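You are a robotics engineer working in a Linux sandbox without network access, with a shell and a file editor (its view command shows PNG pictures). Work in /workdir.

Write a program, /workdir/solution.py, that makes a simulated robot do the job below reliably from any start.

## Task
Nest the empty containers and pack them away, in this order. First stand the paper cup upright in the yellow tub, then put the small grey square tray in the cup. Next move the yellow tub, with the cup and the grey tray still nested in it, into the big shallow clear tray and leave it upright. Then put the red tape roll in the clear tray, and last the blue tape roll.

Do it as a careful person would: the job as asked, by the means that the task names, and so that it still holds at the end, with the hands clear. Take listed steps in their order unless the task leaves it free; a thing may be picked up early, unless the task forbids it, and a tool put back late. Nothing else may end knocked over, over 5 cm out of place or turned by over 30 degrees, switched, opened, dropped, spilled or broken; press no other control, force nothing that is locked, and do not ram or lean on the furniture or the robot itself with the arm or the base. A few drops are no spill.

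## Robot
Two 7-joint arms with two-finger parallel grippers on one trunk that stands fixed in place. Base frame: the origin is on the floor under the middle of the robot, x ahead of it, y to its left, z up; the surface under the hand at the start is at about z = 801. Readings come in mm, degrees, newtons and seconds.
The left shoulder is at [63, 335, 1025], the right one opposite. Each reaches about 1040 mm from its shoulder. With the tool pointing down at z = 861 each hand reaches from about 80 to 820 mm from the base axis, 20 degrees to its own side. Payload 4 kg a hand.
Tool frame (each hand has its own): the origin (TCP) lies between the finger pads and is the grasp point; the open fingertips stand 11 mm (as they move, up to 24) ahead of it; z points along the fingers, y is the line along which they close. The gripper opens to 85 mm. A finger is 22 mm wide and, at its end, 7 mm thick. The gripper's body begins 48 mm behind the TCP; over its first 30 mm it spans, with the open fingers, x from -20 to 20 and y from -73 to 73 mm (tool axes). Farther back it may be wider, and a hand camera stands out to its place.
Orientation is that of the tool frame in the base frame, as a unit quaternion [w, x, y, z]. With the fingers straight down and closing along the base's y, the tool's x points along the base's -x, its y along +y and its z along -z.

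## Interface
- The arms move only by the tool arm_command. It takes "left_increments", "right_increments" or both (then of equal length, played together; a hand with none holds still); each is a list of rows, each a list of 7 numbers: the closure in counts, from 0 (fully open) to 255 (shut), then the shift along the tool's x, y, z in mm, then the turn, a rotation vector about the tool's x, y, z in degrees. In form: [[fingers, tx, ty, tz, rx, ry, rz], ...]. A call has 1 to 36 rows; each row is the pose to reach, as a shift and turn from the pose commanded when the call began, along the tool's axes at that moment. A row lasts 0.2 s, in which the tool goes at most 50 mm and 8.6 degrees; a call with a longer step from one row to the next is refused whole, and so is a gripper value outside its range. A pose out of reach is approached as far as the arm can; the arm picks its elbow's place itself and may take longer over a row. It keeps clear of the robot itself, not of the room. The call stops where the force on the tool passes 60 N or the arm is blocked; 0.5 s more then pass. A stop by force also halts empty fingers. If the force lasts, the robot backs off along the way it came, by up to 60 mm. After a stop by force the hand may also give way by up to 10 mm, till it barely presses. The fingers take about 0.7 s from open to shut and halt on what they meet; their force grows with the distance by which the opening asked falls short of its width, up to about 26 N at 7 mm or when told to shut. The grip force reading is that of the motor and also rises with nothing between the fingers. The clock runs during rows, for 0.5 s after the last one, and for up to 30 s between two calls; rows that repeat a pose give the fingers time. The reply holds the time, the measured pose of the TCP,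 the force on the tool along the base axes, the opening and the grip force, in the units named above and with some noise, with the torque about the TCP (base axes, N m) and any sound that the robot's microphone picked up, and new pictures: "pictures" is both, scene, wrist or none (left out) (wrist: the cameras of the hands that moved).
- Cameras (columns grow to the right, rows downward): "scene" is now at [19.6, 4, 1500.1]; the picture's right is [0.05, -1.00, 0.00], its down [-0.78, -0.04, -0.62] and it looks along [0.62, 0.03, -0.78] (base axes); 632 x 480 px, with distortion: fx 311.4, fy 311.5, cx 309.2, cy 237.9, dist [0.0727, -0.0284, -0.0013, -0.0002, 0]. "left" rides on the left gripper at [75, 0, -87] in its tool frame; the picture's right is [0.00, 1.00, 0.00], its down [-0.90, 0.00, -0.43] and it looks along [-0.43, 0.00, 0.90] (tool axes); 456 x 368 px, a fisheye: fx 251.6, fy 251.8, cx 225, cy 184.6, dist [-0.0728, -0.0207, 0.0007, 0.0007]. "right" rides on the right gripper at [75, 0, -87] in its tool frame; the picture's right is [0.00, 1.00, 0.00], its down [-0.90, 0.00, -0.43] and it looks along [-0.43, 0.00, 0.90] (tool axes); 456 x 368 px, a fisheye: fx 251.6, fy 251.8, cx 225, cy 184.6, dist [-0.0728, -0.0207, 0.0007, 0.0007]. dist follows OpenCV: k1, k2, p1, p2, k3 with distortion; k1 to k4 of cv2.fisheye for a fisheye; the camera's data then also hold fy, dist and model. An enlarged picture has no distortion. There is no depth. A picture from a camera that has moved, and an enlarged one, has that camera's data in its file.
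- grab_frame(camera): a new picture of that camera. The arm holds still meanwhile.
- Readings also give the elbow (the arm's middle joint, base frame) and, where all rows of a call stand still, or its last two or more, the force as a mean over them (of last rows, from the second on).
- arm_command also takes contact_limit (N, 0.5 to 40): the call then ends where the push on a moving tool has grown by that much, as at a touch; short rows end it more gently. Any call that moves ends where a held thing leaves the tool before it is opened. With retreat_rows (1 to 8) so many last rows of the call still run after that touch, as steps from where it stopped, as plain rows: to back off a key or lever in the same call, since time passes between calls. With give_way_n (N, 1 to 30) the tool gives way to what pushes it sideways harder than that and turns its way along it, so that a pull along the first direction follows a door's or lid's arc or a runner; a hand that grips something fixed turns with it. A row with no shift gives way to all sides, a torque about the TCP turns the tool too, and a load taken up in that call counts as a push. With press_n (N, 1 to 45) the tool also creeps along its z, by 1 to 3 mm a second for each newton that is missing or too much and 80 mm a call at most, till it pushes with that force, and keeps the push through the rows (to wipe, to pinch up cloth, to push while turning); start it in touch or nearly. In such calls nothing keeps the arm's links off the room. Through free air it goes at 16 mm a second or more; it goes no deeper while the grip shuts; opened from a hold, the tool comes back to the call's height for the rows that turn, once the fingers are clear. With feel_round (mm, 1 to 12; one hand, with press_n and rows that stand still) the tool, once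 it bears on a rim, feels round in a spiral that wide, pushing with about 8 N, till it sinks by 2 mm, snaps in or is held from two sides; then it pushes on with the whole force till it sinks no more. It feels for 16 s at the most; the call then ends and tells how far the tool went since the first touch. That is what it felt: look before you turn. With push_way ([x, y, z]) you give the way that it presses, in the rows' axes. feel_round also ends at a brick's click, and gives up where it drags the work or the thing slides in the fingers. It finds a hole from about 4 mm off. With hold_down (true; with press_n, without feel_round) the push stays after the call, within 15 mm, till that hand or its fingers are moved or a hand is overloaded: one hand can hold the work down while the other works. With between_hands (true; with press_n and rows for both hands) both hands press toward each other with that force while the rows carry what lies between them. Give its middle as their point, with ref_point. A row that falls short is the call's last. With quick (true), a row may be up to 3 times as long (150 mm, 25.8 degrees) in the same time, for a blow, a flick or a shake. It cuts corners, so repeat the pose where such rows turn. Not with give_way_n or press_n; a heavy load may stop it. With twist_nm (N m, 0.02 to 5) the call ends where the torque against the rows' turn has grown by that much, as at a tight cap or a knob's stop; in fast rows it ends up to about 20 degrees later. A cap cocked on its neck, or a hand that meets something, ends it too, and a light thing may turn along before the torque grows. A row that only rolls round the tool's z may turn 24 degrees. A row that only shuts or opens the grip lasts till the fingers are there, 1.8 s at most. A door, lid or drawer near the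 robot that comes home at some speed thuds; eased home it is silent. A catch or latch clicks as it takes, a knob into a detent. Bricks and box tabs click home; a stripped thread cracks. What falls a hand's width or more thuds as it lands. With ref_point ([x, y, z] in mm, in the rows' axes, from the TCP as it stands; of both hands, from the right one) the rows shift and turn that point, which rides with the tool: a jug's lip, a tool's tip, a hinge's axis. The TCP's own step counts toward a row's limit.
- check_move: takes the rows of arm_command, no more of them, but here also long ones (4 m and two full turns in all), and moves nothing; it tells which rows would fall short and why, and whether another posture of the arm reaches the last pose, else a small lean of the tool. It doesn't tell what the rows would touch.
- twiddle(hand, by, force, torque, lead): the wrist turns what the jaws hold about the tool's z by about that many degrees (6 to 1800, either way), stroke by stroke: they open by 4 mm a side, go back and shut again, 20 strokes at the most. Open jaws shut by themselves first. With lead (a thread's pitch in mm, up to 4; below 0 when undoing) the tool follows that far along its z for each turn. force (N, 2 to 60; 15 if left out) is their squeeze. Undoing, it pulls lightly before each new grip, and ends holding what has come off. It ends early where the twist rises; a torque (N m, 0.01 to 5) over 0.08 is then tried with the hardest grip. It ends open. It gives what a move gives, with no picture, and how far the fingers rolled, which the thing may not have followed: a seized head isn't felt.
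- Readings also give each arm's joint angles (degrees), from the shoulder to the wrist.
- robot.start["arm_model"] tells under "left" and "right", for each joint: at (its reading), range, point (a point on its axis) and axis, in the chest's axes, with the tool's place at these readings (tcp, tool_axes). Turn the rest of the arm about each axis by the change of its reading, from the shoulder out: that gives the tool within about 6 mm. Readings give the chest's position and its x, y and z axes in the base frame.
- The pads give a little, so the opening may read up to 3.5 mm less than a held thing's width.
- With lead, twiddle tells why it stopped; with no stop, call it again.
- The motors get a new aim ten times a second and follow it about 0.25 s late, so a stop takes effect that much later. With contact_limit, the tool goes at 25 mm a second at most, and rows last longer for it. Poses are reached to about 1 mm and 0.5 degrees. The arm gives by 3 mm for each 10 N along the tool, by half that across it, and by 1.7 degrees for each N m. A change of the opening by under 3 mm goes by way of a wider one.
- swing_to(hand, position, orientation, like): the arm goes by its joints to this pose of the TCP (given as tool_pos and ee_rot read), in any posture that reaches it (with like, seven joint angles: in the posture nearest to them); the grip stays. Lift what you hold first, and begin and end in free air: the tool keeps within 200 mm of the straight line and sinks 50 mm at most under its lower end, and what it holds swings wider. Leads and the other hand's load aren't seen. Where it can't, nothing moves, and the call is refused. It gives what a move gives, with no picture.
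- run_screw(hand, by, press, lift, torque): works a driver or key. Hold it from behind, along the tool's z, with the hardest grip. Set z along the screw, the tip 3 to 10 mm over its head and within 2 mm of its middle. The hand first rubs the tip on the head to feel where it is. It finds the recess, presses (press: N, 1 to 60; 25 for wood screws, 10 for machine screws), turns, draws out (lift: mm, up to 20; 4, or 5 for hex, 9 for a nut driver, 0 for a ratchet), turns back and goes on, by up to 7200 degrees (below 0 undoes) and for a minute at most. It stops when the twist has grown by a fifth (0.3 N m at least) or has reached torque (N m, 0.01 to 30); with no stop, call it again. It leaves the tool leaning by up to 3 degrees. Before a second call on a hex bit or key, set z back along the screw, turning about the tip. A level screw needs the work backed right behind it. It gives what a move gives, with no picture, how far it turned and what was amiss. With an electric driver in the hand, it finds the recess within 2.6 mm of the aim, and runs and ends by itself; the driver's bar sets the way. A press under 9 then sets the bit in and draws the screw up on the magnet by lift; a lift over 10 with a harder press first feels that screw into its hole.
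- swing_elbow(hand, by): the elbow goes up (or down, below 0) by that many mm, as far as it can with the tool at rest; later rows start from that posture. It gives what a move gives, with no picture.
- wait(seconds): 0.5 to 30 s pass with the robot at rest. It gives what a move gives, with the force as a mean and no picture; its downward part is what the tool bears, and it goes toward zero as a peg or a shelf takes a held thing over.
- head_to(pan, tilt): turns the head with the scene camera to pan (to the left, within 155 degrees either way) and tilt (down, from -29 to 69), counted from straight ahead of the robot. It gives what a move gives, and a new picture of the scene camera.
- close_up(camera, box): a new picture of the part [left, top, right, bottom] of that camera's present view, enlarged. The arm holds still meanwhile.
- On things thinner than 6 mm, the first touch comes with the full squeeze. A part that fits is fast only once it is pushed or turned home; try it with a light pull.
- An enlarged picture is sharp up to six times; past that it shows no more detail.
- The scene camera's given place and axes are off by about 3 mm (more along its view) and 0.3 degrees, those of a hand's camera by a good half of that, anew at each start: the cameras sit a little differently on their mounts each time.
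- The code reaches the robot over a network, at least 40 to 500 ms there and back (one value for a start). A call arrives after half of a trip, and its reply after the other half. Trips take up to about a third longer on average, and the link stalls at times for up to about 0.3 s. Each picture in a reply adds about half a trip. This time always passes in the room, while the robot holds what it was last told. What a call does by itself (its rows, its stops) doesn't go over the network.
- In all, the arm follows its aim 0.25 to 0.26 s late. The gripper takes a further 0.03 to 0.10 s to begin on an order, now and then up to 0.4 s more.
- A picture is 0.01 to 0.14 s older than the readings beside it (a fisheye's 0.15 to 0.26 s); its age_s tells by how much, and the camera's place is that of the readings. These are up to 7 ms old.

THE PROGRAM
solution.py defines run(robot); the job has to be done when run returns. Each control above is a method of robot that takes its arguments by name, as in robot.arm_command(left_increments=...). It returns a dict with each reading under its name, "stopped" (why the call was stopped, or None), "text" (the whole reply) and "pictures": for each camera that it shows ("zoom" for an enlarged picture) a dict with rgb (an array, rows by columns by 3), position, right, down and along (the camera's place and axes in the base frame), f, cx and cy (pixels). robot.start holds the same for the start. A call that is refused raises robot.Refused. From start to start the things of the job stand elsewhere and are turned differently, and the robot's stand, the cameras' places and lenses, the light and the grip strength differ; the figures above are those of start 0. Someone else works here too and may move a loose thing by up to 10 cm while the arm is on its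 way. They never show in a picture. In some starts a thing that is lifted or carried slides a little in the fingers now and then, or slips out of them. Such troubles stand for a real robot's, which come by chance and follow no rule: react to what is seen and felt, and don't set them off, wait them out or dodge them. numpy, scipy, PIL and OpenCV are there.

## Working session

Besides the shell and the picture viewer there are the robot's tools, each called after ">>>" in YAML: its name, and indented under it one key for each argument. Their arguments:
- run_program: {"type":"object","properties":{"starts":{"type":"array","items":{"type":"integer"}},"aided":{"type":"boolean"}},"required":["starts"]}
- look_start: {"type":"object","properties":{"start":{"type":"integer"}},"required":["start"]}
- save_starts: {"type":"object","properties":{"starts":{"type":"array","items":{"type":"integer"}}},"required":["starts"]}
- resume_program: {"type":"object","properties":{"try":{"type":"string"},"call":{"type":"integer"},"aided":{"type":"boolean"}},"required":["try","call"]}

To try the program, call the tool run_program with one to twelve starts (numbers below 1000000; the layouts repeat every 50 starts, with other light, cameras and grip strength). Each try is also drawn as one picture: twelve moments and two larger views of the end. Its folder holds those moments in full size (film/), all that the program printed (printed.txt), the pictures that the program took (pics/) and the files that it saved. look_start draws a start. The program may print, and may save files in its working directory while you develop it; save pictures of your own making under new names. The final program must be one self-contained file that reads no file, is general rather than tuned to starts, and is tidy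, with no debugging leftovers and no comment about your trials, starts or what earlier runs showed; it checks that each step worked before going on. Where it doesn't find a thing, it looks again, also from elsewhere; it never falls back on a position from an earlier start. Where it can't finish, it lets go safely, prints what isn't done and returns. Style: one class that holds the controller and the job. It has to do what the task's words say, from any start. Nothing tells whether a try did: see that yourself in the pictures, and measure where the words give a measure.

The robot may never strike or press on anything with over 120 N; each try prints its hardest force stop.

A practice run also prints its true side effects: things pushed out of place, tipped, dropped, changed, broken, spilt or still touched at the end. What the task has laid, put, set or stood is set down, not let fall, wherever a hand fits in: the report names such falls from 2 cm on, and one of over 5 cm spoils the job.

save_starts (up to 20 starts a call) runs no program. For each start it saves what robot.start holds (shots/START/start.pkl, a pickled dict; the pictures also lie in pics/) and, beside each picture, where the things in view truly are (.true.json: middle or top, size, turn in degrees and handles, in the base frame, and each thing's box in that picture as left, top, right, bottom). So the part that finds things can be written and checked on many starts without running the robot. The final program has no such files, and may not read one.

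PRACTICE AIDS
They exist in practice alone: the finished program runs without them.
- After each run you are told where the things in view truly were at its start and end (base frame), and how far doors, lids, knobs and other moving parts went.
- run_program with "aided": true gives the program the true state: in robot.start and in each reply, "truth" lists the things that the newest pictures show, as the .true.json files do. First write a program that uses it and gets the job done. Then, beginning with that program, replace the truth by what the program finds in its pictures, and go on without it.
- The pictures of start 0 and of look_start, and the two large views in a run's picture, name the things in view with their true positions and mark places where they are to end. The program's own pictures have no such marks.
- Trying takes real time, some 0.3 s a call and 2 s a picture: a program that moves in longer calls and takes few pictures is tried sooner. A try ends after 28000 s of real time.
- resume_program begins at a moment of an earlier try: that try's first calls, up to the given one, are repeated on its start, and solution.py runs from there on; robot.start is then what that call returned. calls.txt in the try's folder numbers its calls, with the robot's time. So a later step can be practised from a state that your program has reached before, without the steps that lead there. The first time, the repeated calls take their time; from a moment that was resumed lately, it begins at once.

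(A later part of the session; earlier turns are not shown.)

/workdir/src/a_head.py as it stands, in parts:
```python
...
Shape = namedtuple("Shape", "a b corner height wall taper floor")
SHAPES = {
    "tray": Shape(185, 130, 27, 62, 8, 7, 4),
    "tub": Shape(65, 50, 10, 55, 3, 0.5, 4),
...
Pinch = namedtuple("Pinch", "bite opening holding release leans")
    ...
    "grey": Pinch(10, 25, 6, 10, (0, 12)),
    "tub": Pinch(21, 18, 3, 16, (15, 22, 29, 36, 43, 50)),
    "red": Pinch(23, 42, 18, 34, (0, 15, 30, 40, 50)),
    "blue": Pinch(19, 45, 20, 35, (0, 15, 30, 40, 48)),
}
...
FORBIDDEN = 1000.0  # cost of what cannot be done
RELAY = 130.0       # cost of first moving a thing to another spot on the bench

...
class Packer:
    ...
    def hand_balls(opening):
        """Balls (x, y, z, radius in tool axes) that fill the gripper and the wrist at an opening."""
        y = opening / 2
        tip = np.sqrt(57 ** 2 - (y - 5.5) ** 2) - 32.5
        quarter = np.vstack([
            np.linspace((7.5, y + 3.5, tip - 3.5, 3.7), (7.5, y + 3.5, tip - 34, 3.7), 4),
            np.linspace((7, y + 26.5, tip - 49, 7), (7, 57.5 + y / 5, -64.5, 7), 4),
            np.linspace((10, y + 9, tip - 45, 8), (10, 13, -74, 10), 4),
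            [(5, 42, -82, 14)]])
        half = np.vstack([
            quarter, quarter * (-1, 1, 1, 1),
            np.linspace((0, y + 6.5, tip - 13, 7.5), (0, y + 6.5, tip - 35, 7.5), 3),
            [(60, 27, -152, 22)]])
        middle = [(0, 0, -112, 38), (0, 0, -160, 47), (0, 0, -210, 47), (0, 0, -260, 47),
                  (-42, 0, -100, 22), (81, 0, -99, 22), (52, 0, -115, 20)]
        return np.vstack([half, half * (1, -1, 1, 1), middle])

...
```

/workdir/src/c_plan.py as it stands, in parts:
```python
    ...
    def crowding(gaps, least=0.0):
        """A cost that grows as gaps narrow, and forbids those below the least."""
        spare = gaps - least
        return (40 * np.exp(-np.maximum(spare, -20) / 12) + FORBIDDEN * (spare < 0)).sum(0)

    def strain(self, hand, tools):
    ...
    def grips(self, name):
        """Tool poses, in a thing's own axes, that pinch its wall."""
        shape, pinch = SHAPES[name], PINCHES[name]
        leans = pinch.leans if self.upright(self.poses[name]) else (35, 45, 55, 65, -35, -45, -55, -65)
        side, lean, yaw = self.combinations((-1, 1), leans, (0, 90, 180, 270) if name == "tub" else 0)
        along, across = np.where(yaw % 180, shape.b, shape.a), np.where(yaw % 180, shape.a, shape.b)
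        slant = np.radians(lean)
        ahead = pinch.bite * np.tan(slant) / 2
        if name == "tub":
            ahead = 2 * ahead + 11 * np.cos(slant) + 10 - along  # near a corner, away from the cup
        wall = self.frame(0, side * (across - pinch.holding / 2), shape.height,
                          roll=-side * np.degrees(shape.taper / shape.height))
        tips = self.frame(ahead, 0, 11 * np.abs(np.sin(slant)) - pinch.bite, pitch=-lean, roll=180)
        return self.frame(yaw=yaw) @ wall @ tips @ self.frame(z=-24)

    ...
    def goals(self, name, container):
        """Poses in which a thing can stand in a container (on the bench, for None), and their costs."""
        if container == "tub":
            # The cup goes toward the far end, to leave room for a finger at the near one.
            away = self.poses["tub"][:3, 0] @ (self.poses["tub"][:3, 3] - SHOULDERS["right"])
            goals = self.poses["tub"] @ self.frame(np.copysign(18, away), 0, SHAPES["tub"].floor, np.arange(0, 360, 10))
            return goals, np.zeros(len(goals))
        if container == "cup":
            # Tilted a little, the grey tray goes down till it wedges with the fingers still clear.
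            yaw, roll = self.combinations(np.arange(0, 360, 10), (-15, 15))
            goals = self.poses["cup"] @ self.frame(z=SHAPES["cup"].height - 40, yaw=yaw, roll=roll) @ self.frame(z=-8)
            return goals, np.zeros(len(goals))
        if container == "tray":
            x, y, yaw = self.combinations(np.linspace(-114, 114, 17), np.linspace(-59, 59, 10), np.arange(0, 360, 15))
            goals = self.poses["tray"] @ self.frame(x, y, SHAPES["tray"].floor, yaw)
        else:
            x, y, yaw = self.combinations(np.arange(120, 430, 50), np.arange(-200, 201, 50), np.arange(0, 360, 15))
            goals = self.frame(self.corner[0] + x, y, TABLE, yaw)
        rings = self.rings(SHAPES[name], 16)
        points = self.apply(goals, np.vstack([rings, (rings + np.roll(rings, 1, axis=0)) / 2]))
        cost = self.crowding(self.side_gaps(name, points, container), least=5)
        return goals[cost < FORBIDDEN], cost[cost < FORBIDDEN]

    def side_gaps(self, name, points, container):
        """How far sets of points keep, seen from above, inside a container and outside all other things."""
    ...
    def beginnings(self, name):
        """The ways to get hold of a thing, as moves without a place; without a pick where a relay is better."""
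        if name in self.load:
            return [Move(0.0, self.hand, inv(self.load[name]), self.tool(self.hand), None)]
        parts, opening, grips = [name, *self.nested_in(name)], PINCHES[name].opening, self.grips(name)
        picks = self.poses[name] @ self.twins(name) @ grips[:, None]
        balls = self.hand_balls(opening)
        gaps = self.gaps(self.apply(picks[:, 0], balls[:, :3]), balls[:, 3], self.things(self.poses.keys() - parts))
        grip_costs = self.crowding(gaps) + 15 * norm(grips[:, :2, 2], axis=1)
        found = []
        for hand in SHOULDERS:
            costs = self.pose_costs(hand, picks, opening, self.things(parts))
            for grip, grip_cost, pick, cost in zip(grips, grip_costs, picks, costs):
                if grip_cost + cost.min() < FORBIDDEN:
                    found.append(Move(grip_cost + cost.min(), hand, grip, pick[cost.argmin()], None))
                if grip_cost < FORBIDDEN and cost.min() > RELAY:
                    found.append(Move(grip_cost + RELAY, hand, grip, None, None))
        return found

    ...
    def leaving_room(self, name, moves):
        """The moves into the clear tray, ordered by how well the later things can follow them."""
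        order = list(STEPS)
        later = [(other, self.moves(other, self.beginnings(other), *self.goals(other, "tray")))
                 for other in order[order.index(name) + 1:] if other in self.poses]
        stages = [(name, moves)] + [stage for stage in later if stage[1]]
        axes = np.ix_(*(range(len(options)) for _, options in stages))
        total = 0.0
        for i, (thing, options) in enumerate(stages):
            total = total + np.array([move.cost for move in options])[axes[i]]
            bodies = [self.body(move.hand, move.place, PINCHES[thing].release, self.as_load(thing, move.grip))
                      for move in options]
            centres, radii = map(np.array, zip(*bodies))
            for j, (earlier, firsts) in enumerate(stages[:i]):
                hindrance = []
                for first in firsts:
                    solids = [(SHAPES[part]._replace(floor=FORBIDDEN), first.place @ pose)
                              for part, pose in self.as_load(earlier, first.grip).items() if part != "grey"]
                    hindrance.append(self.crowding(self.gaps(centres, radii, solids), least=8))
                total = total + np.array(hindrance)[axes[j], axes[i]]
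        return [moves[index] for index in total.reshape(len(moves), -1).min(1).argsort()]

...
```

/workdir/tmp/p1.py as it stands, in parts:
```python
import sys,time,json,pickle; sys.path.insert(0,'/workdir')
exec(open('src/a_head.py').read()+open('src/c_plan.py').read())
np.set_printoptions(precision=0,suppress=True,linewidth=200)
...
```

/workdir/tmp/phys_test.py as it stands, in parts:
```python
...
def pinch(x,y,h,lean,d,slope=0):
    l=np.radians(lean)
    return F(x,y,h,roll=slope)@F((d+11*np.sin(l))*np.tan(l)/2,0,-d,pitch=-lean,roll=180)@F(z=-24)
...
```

View /workdir/tmp/a.png

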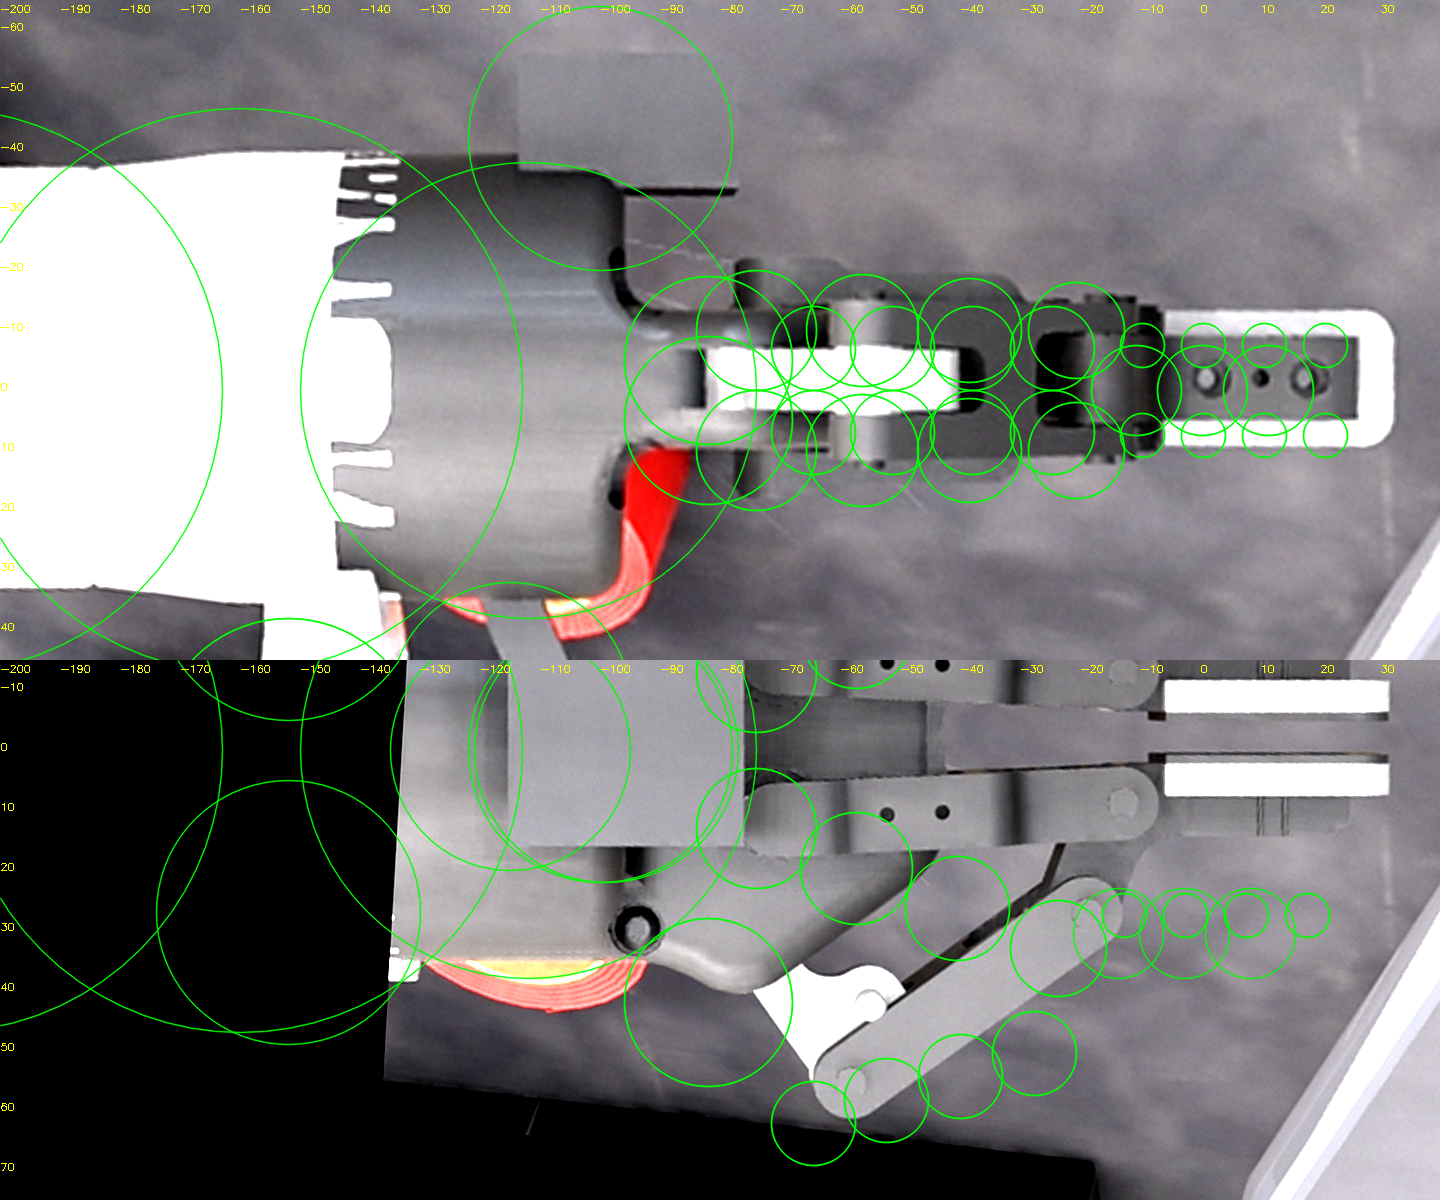

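```bash
cd /workdir && python3 - <<'E'
s=open('src/a_head.py').read()
s=s.replace('''            np.linspace((10, y + 9, tip - 45, 8), (10, 13, -74, 10), 4),
''','''            np.linspace((7, y + 8, tip - 44, 6.5), (14, 13, -76, 9), 4),
''').replace('''            [(60, 27, -152, 22)]])
        middle = [(0, 0, -112, 38), (0, 0, -160, 47), (0, 0, -210, 47), (0, 0, -260, 47),
                  (-42, 0, -100, 22), (81, 0, -99, 22), (52, 0, -115, 20)]
''','''            [(60, 27, -152, 22), (-45, 8, -96, 17), (-45, 8, -109, 17)]])
        middle = [(0, 0, -122, 41), (0, 0, -165, 42), (0, 0, -210, 42), (0, 0, -260, 47),
                  (81, 0, -99, 22), (52, 0, -115, 20)]
''')
s=s.replace('(15, 22, 29, 36, 43, 50))','(15, 22, 29, 36, 43, 50, 58))').replace('Pinch(23, 42, 18, 34, (0, 15, 30, 40, 50))','Pinch(23, 42, 18, 31, (0, 15, 30, 40, 47, 54))').replace('Pinch(19, 45, 20, 35, (0, 15, 30, 40, 48))','Pinch(18, 45, 20, 32, (0, 15, 30, 40, 47, 54))')
s=s.replace('Shape(185, 130, 27, 62, 8, 7, 4)','Shape(185, 130, 27, 62, 6, 7, 4)').replace('RELAY = 130.0 ','RELAY = 100.0 ')
open('src/a_head.py','w').write(s)
s=open('src/c_plan.py').read()
s=s.replace('''        spare = gaps - least
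        return (40 * np.exp(-np.maximum(spare, -20) / 12) + FORBIDDEN * (spare < 0)).sum(0)
''','''        spare = np.maximum(gaps - least, -5)
        return (25 * np.exp(-spare / 12) + 80 * np.exp(-spare / 3) + FORBIDDEN * (spare < 0)).sum(0)
''')
s=s.replace('''        ahead = pinch.bite * np.tan(slant) / 2
''','''        bite = np.minimum(pinch.bite, 32 * np.cos(slant))  # the knuckles stay above the rim
        ahead = bite * np.tan(slant) / 2
''').replace('- pinch.bite, pitch','- bite, pitch').replace('15 * norm(grips[:, :2, 2], axis=1)','12 / grips[:, 2, 2] ** 2')
s=s.replace("self.crowding(self.side_gaps(name, points, container), least=5)","self.crowding(self.side_gaps(name, points, container), least=2)").replace("least=8))","least=5))")
s=s.replace("np.linspace(-114, 114, 17), np.linspace(-59, 59, 10)","np.linspace(-120, 120, 21), np.linspace(-65, 65, 12)")
open('src/c_plan.py','w').write(s)
E
python3 tmp/p1.py $(seq 0 19) | grep -v "cup \|grey "
```

```text
0 [ 349. -370.]
   tub  right  c 112 lean 36 [465.  36.] sp380 az48 tw-19 -> [ 920. -195.] sp694 az9 tw-1 own 6.2 gaps 8.6 11.5 furn 80 hover 120 lift 88 88 t2.4
   red  left   c 100 lean 47 [815. 355.] sp530 az2 tw-1 -> [949.  68.] sp706 az-19 tw12 own 6.1 gaps 178.9 21.4 furn 95 hover 112 lift 88 88 t0.6
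   blue left   c 133 lean 40 [ 508. -273.] sp557 az-51 tw-10 -> [882.  52.] sp676 az-22 tw15 own 9.8 gaps 302.2 5.3 furn 62 hover 136 lift 144 144 t0.3
1 [ 365. -428.]
   tub  right  c 118 lean 36 [533. 105.] sp500 az53 tw-39 -> [ 940. -292.] sp705 az2 tw1 own 6.2 gaps 8.9 31.6 furn 102 hover 128 lift 88 88 t2.1
   red  right  c 107 lean 54 [703. 351.] sp687 az48 tw-6 -> [ 999. -154.] sp708 az13 tw-10 own 4.9 gaps 377.0 30.6 furn 111 hover 112 lift 88 88 t0.6
   blue right  c 124 lean 30 [ 545. -309.] sp340 az5 tw-7 -> [ 896. -156.] sp705 az10 tw8 own 9.9 gaps 284.1 8.5 furn 50 hover 128 lift 88 88 t0.2
2 [ 191. -380.]
   tub  right  c 103 lean 36 [310.  66.] sp302 az52 tw15 -> [839. -69.] sp647 az17 tw8 own 6.2 gaps 8.6 34.7 furn 86 hover 128 lift 88 88 t3.5
   red  right  c  63 lean 30 [450. 388.] sp670 az60 tw7 -> [ 763. -125.] sp587 az18 tw-8 own 10.1 gaps 287.7 26.4 furn 75 hover 112 lift 88 88 t0.9
   blue left   c 103 lean 30 [ 256. -271.] sp498 az-65 tw-29 -> [696. -75.] sp605 az-32 tw-3 own 9.9 gaps 278.0 8.5 furn 72 hover 128 lift 88 88 t0.3
3 [ 337. -366.]
   tub  right  c 149 lean 15 [440. 104.] sp516 az47 tw9 -> [591.  47.] sp655 az42 tw-87 own 6.4 gaps 12.3 183.2 furn 229 hover 128 lift 24 24 t1.5
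   tub  right  c 158 lean 58 [593.  76.] sp411 az33 tw12 -> [981.  -8.] sp717 az16 tw12 own 3.2 gaps 12.5 38.8 furn 75 hover 120 lift 88 88 t1.4
   red  right  c  99 lean 40 [591. 341.] sp660 az51 tw3 -> [904. -51.] sp697 az15 tw13 own 7.3 gaps 278.0 20.6 furn 74 hover 112 lift 88 88 t0.5
   blue left   c 130 lean 40 [ 534. -292.] sp596 az-47 tw-22 -> [893.   6.] sp698 az-22 tw5 own 9.8 gaps 248.5 8.6 furn 40 hover 136 lift 88 88 t0.2
4 [ 335. -425.]
   tub  right  c  87 lean 29 [460. -74.] sp375 az46 tw-48 -> [ 838. -127.] sp665 az16 tw-10 own 6.5 gaps 10.5 34.6 furn 184 hover 128 lift 88 88 t3.0
   red  right  c  74 lean 47 [728. 270.] sp673 az43 tw-5 -> [ 897. -237.] sp617 az6 tw-0 own 6.1 gaps 160.6 26.2 furn 120 hover 112 lift 144 144 t0.7
   blue right  c  91 lean 15 [ 439. -263.] sp339 az18 tw-41 -> [ 775. -184.] sp659 az12 tw-6 own 9.6 gaps 185.4 8.0 furn 101 hover 128 lift 88 88 t0.3
5 [ 337. -432.]
   tub  right  c  90 lean 15 [503. -75.] sp486 az22 tw63 -> [591. 153.] sp652 az42 tw3 own 6.4 gaps 12.3 155.5 furn 131 hover 128 lift 24 24 t2.0
   tub  right  c 141 lean 50 [594. 155.] sp485 az41 tw4 -> [955. -41.] sp705 az18 tw-0 own 4.2 gaps 4.6 35.3 furn 161 hover 128 lift 88 88 t1.9
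   red  left   c  94 lean 40 [712. 402.] sp464 az3 tw10 -> [888.  -1.] sp697 az-20 tw-7 own 7.3 gaps 262.9 25.7 furn 32 hover 112 lift 88 88 t0.5
   blue left   c 143 lean 40 [ 445. -319.] sp559 az-57 tw-9 -> [845. -48.] sp705 az-34 tw37 own 9.8 gaps 307.7 8.6 furn 79 hover 136 lift 88 88 t0.2
6 [ 368. -420.]
   tub  right  c 168 lean 43 [478. -10.] sp352 az23 tw40 -> [937. -81.] sp712 az12 tw18 own 5.0 gaps 6.9 6.9 furn 76 hover 128 lift 88 88 t1.8
   red  left   c 178 lean 54 [717. 449.] sp447 az-2 tw35 -> [ 867. -174.] sp710 az-27 tw-18 own 4.9 gaps 433.2 10.4 furn 19 hover 112 lift 88 88 t0.5
   blue right  c 137 lean 40 [ 591. -291.] sp337 az4 tw-0 -> [ 940. -223.] sp691 az9 tw-9 own 9.8 gaps 165.7 8.6 furn 54 hover 136 lift 88 88 t0.2
7 [ 335. -425.]
   tub  right  c 119 lean 43 [ 573. -185.] sp341 az26 tw-27 -> [937. -90.] sp702 az17 tw-7 own 5.0 gaps 9.7 34.8 furn 173 hover 128 lift 88 88 t2.4
   red  right  c  79 lean 40 [707. 258.] sp679 az41 tw5 -> [ 868. -115.] sp642 az16 tw-6 own 7.3 gaps 168.5 23.2 furn 184 hover 112 lift 144 144 t0.6
   blue right  c 121 lean 15 [ 433. -204.] sp336 az14 tw22 -> [ 802. -102.] sp706 az18 tw-8 own 9.6 gaps 256.6 8.0 furn 146 hover 128 lift 88 88 t0.2
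8 [ 329. -476.]
   tub  right  c 125 lean 36 [543. -83.] sp424 az43 tw-55 -> [ 936. -271.] sp702 az5 tw-5 own 6.2 gaps 8.9 28.5 furn 165 hover 128 lift 88 88 t2.6
   red  right  c  67 lean 40 [778. 140.] sp664 az35 tw-8 -> [ 858. -205.] sp614 az7 tw8 own 7.3 gaps 168.9 26.5 furn 140 hover 112 lift 88 88 t0.6
   blue right  c 111 lean 15 [ 471. -371.] sp350 az-4 tw-7 -> [ 798. -250.] sp679 az3 tw27 own 9.6 gaps 232.1 8.0 furn 41 hover 128 lift 88 88 t0.2
9 [ 333. -485.]
   tub  right  c  92 lean 29 [439. -35.] sp387 az52 tw-52 -> [ 852. -196.] sp665 az12 tw-14 own 6.5 gaps 10.5 30.0 furn 217 hover 128 lift 88 88 t2.6
   red  right  c  71 lean 47 [839. 101.] sp666 az31 tw-7 -> [ 958. -318.] sp673 az2 tw-4 own 6.1 gaps 78.7 27.7 furn 85 hover 112 lift 144 144 t0.6
   blue right  c 115 lean 30 [ 494. -331.] sp321 az15 tw-46 -> [ 863. -306.] sp654 az3 tw-5 own 9.9 gaps 267.9 8.5 furn 104 hover 128 lift 88 88 t0.2
10 [ 337. -482.]
   tub  right  c 122 lean 29 [ 399. -110.] sp287 az44 tw-31 -> [763. -20.] sp629 az22 tw8 own 6.5 gaps 5.7 82.7 furn 188 hover 120 lift 72 72 t1.9
   tub  right  c 117 lean 50 [766. -18.] sp538 az21 tw9 -> [ 992. -158.] sp712 az10 tw-0 own 4.2 gaps 10.2 35.3 furn 198 hover 128 lift 88 88 t1.8
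   red  right  c  81 lean 40 [685. 203.] sp626 az41 tw-2 -> [ 951. -245.] sp700 az4 tw6 own 7.3 gaps 254.9 20.6 furn 146 hover 112 lift 144 144 t0.5
   blue right  c 124 lean 30 [ 528. -372.] sp325 az-3 tw-6 -> [ 894. -218.] sp692 az7 tw3 own 9.9 gaps 258.5 8.5 furn 46 hover 128 lift 88 88 t0.2
11 [ 335. -430.]
   tub  right  c 146 lean 22 [ 397. -140.] sp299 az33 tw-13 -> [ 779. -110.] sp652 az19 tw-16 own 6.5 gaps 1.1 34.3 furn 201 hover 120 lift 88 88 t3.7
   red  left   c  63 lean 30 [778. 283.] sp573 az-5 tw6 -> [699. -30.] sp588 az-30 tw3 own 10.1 gaps 166.0 23.3 furn 135 hover 112 lift 144 144 t0.9
   blue right  c  82 lean 15 [ 452. -304.] sp331 az5 tw-6 -> [ 726. -174.] sp614 az13 tw5 own 9.6 gaps 135.7 8.0 furn 58 hover 128 lift 88 88 t0.4
12 [ 376. -434.]
   tub  right  c  92 lean 36 [ 492. -100.] sp320 az30 tw-4 -> [ 895. -181.] sp673 az9 tw6 own 6.2 gaps 8.6 34.7 furn 132 hover 120 lift 88 88 t2.7
   red  right  c 102 lean 54 [722. 338.] sp691 az47 tw-6 -> [933. -40.] sp670 az20 tw-5 own 4.9 gaps 258.7 25.0 furn 118 hover 112 lift 88 88 t0.7
   blue right  c 101 lean 30 [ 617. -304.] sp410 az2 tw2 -> [839. -73.] sp675 az16 tw14 own 9.9 gaps 196.6 8.5 furn 57 hover 128 lift 88 88 t0.3
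13 [ 335. -370.]
   tub  right  c 143 lean 15 [367.  81.] sp492 az61 tw-62 -> [620.  -6.] sp642 az23 tw82 own 6.4 gaps 12.3 157.3 furn 83 hover 128 lift 24 24 t2.0
   tub  right  c 130 lean 50 [646. -18.] sp436 az35 tw-20 -> [ 978. -101.] sp710 az15 tw-4 own 4.2 gaps 10.2 35.3 furn 122 hover 128 lift 88 88 t1.8
   red  right  c  92 lean 47 [675. 320.] sp672 az44 tw10 -> [ 961. -176.] sp689 az9 tw2 own 6.1 gaps 282.2 19.6 furn 73 hover 112 lift 144 144 t0.5
   blue left   c 145 lean 47 [ 626. -270.] sp599 az-46 tw-3 -> [ 888. -110.] sp713 az-26 tw-8 own 8.7 gaps 123.6 5.4 furn 80 hover 136 lift 88 88 t0.2
14 [ 292. -498.]
   tub  right  c  72 lean 22 [366. 117.] sp466 az47 tw43 -> [ 815. -184.] sp665 az12 tw-4 own 6.5 gaps 12.0 34.3 furn 215 hover 120 lift 88 88 t3.3
   red  left   c  60 lean 30 [785. 243.] sp584 az-6 tw-5 -> [ 719. -160.] sp674 az-37 tw-0 own 10.1 gaps 251.5 26.4 furn 85 hover 112 lift 88 88 t0.7
   blue right  c  90 lean 15 [ 468. -245.] sp354 az11 tw3 -> [ 680. -213.] sp572 az7 tw31 own 9.6 gaps 110.6 8.0 furn 150 hover 128 lift 88 88 t0.3
15 [ 285. -425.]
   tub  right  c 104 lean 29 [340.   4.] sp340 az35 tw50 -> [ 873. -142.] sp696 az11 tw13 own 6.5 gaps 10.5 34.6 furn 102 hover 128 lift 88 88 t2.9
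   red  left   c  75 lean 40 [746. 267.] sp494 az-5 tw0 -> [ 795. -114.] sp665 az-30 tw-6 own 7.3 gaps 247.9 20.1 furn 135 hover 112 lift 88 88 t0.7
   blue right  c 106 lean 15 [ 421. -284.] sp322 az16 tw-46 -> [ 781. -186.] sp667 az10 tw14 own 9.6 gaps 246.8 8.0 furn 84 hover 128 lift 88 88 t0.3
16 [ 333. -425.]
   tub  right  c  67 lean 15 [437.   9.] sp458 az37 tw34 -> [ 759. -262.] sp639 az7 tw-8 own 6.4 gaps 12.3 34.1 furn 121 hover 128 lift 88 88 t3.2
   red  right  c  60 lean 40 [656. 299.] sp671 az47 tw-3 -> [ 869. -131.] sp638 az14 tw0 own 7.3 gaps 237.3 26.5 furn 154 hover 112 lift 88 88 t1.0
   blue right  c  88 lean 15 [ 406. -148.] sp334 az32 tw-22 -> [ 755. -135.] sp652 az16 tw-2 own 9.6 gaps 218.5 8.0 furn 168 hover 128 lift 88 88 t0.4
17 [ 333. -428.]
   tub  right  c  83 lean 22 [479. -30.] sp446 az45 tw-48 -> [ 797. -213.] sp651 az13 tw-26 own 6.5 gaps 12.0 11.6 furn 161 hover 120 lift 88 88 t3.0
   red  right  c 102 lean 54 [829. 224.] sp697 az36 tw0 -> [945. -34.] sp683 az19 tw-2 own 4.9 gaps 29.0 29.4 furn 90 hover 112 lift 88 88 t0.7
   blue left   c 115 lean 40 [ 374. -184.] sp409 az-54 tw-13 -> [856. -15.] sp675 az-26 tw13 own 9.8 gaps 324.3 8.6 furn 152 hover 136 lift 88 88 t0.3
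18 [ 340. -430.]
   tub  right  c  98 lean 22 [515.  74.] sp551 az32 tw58 -> [ 805. -167.] sp679 az7 tw38 own 6.5 gaps 12.0 23.2 furn 63 hover 120 lift 88 88 t2.8
   red  left   c  80 lean 40 [874. 380.] sp620 az3 tw1 -> [792. -74.] sp651 az-24 tw-21 own 7.3 gaps 188.7 19.3 furn 57 hover 112 lift 88 88 t0.7
   blue left   c 123 lean 40 [ 438. -138.] sp405 az-51 tw0 -> [906.  26.] sp706 az-17 tw-13 own 9.8 gaps 215.2 8.1 furn 75 hover 136 lift 144 128 t0.3
19 [ 374. -484.]
   tub  right  c 126 lean 43 [438. -12.] sp301 az30 tw25 -> [921. -38.] sp701 az18 tw2 own 5.0 gaps 9.7 34.8 furn 135 hover 128 lift 88 88 t2.6
   red  right  c  68 lean 40 [713. 176.] sp631 az39 tw-5 -> [843. -71.] sp629 az18 tw2 own 7.3 gaps 103.6 23.8 furn 202 hover 112 lift 88 88 t0.7
   blue right  c 116 lean 15 [ 472. -339.] sp349 az-1 tw0 -> [ 802. -128.] sp703 az13 tw22 own 9.6 gaps 263.7 8.0 furn 76 hover 128 lift 88 88 t0.3
```

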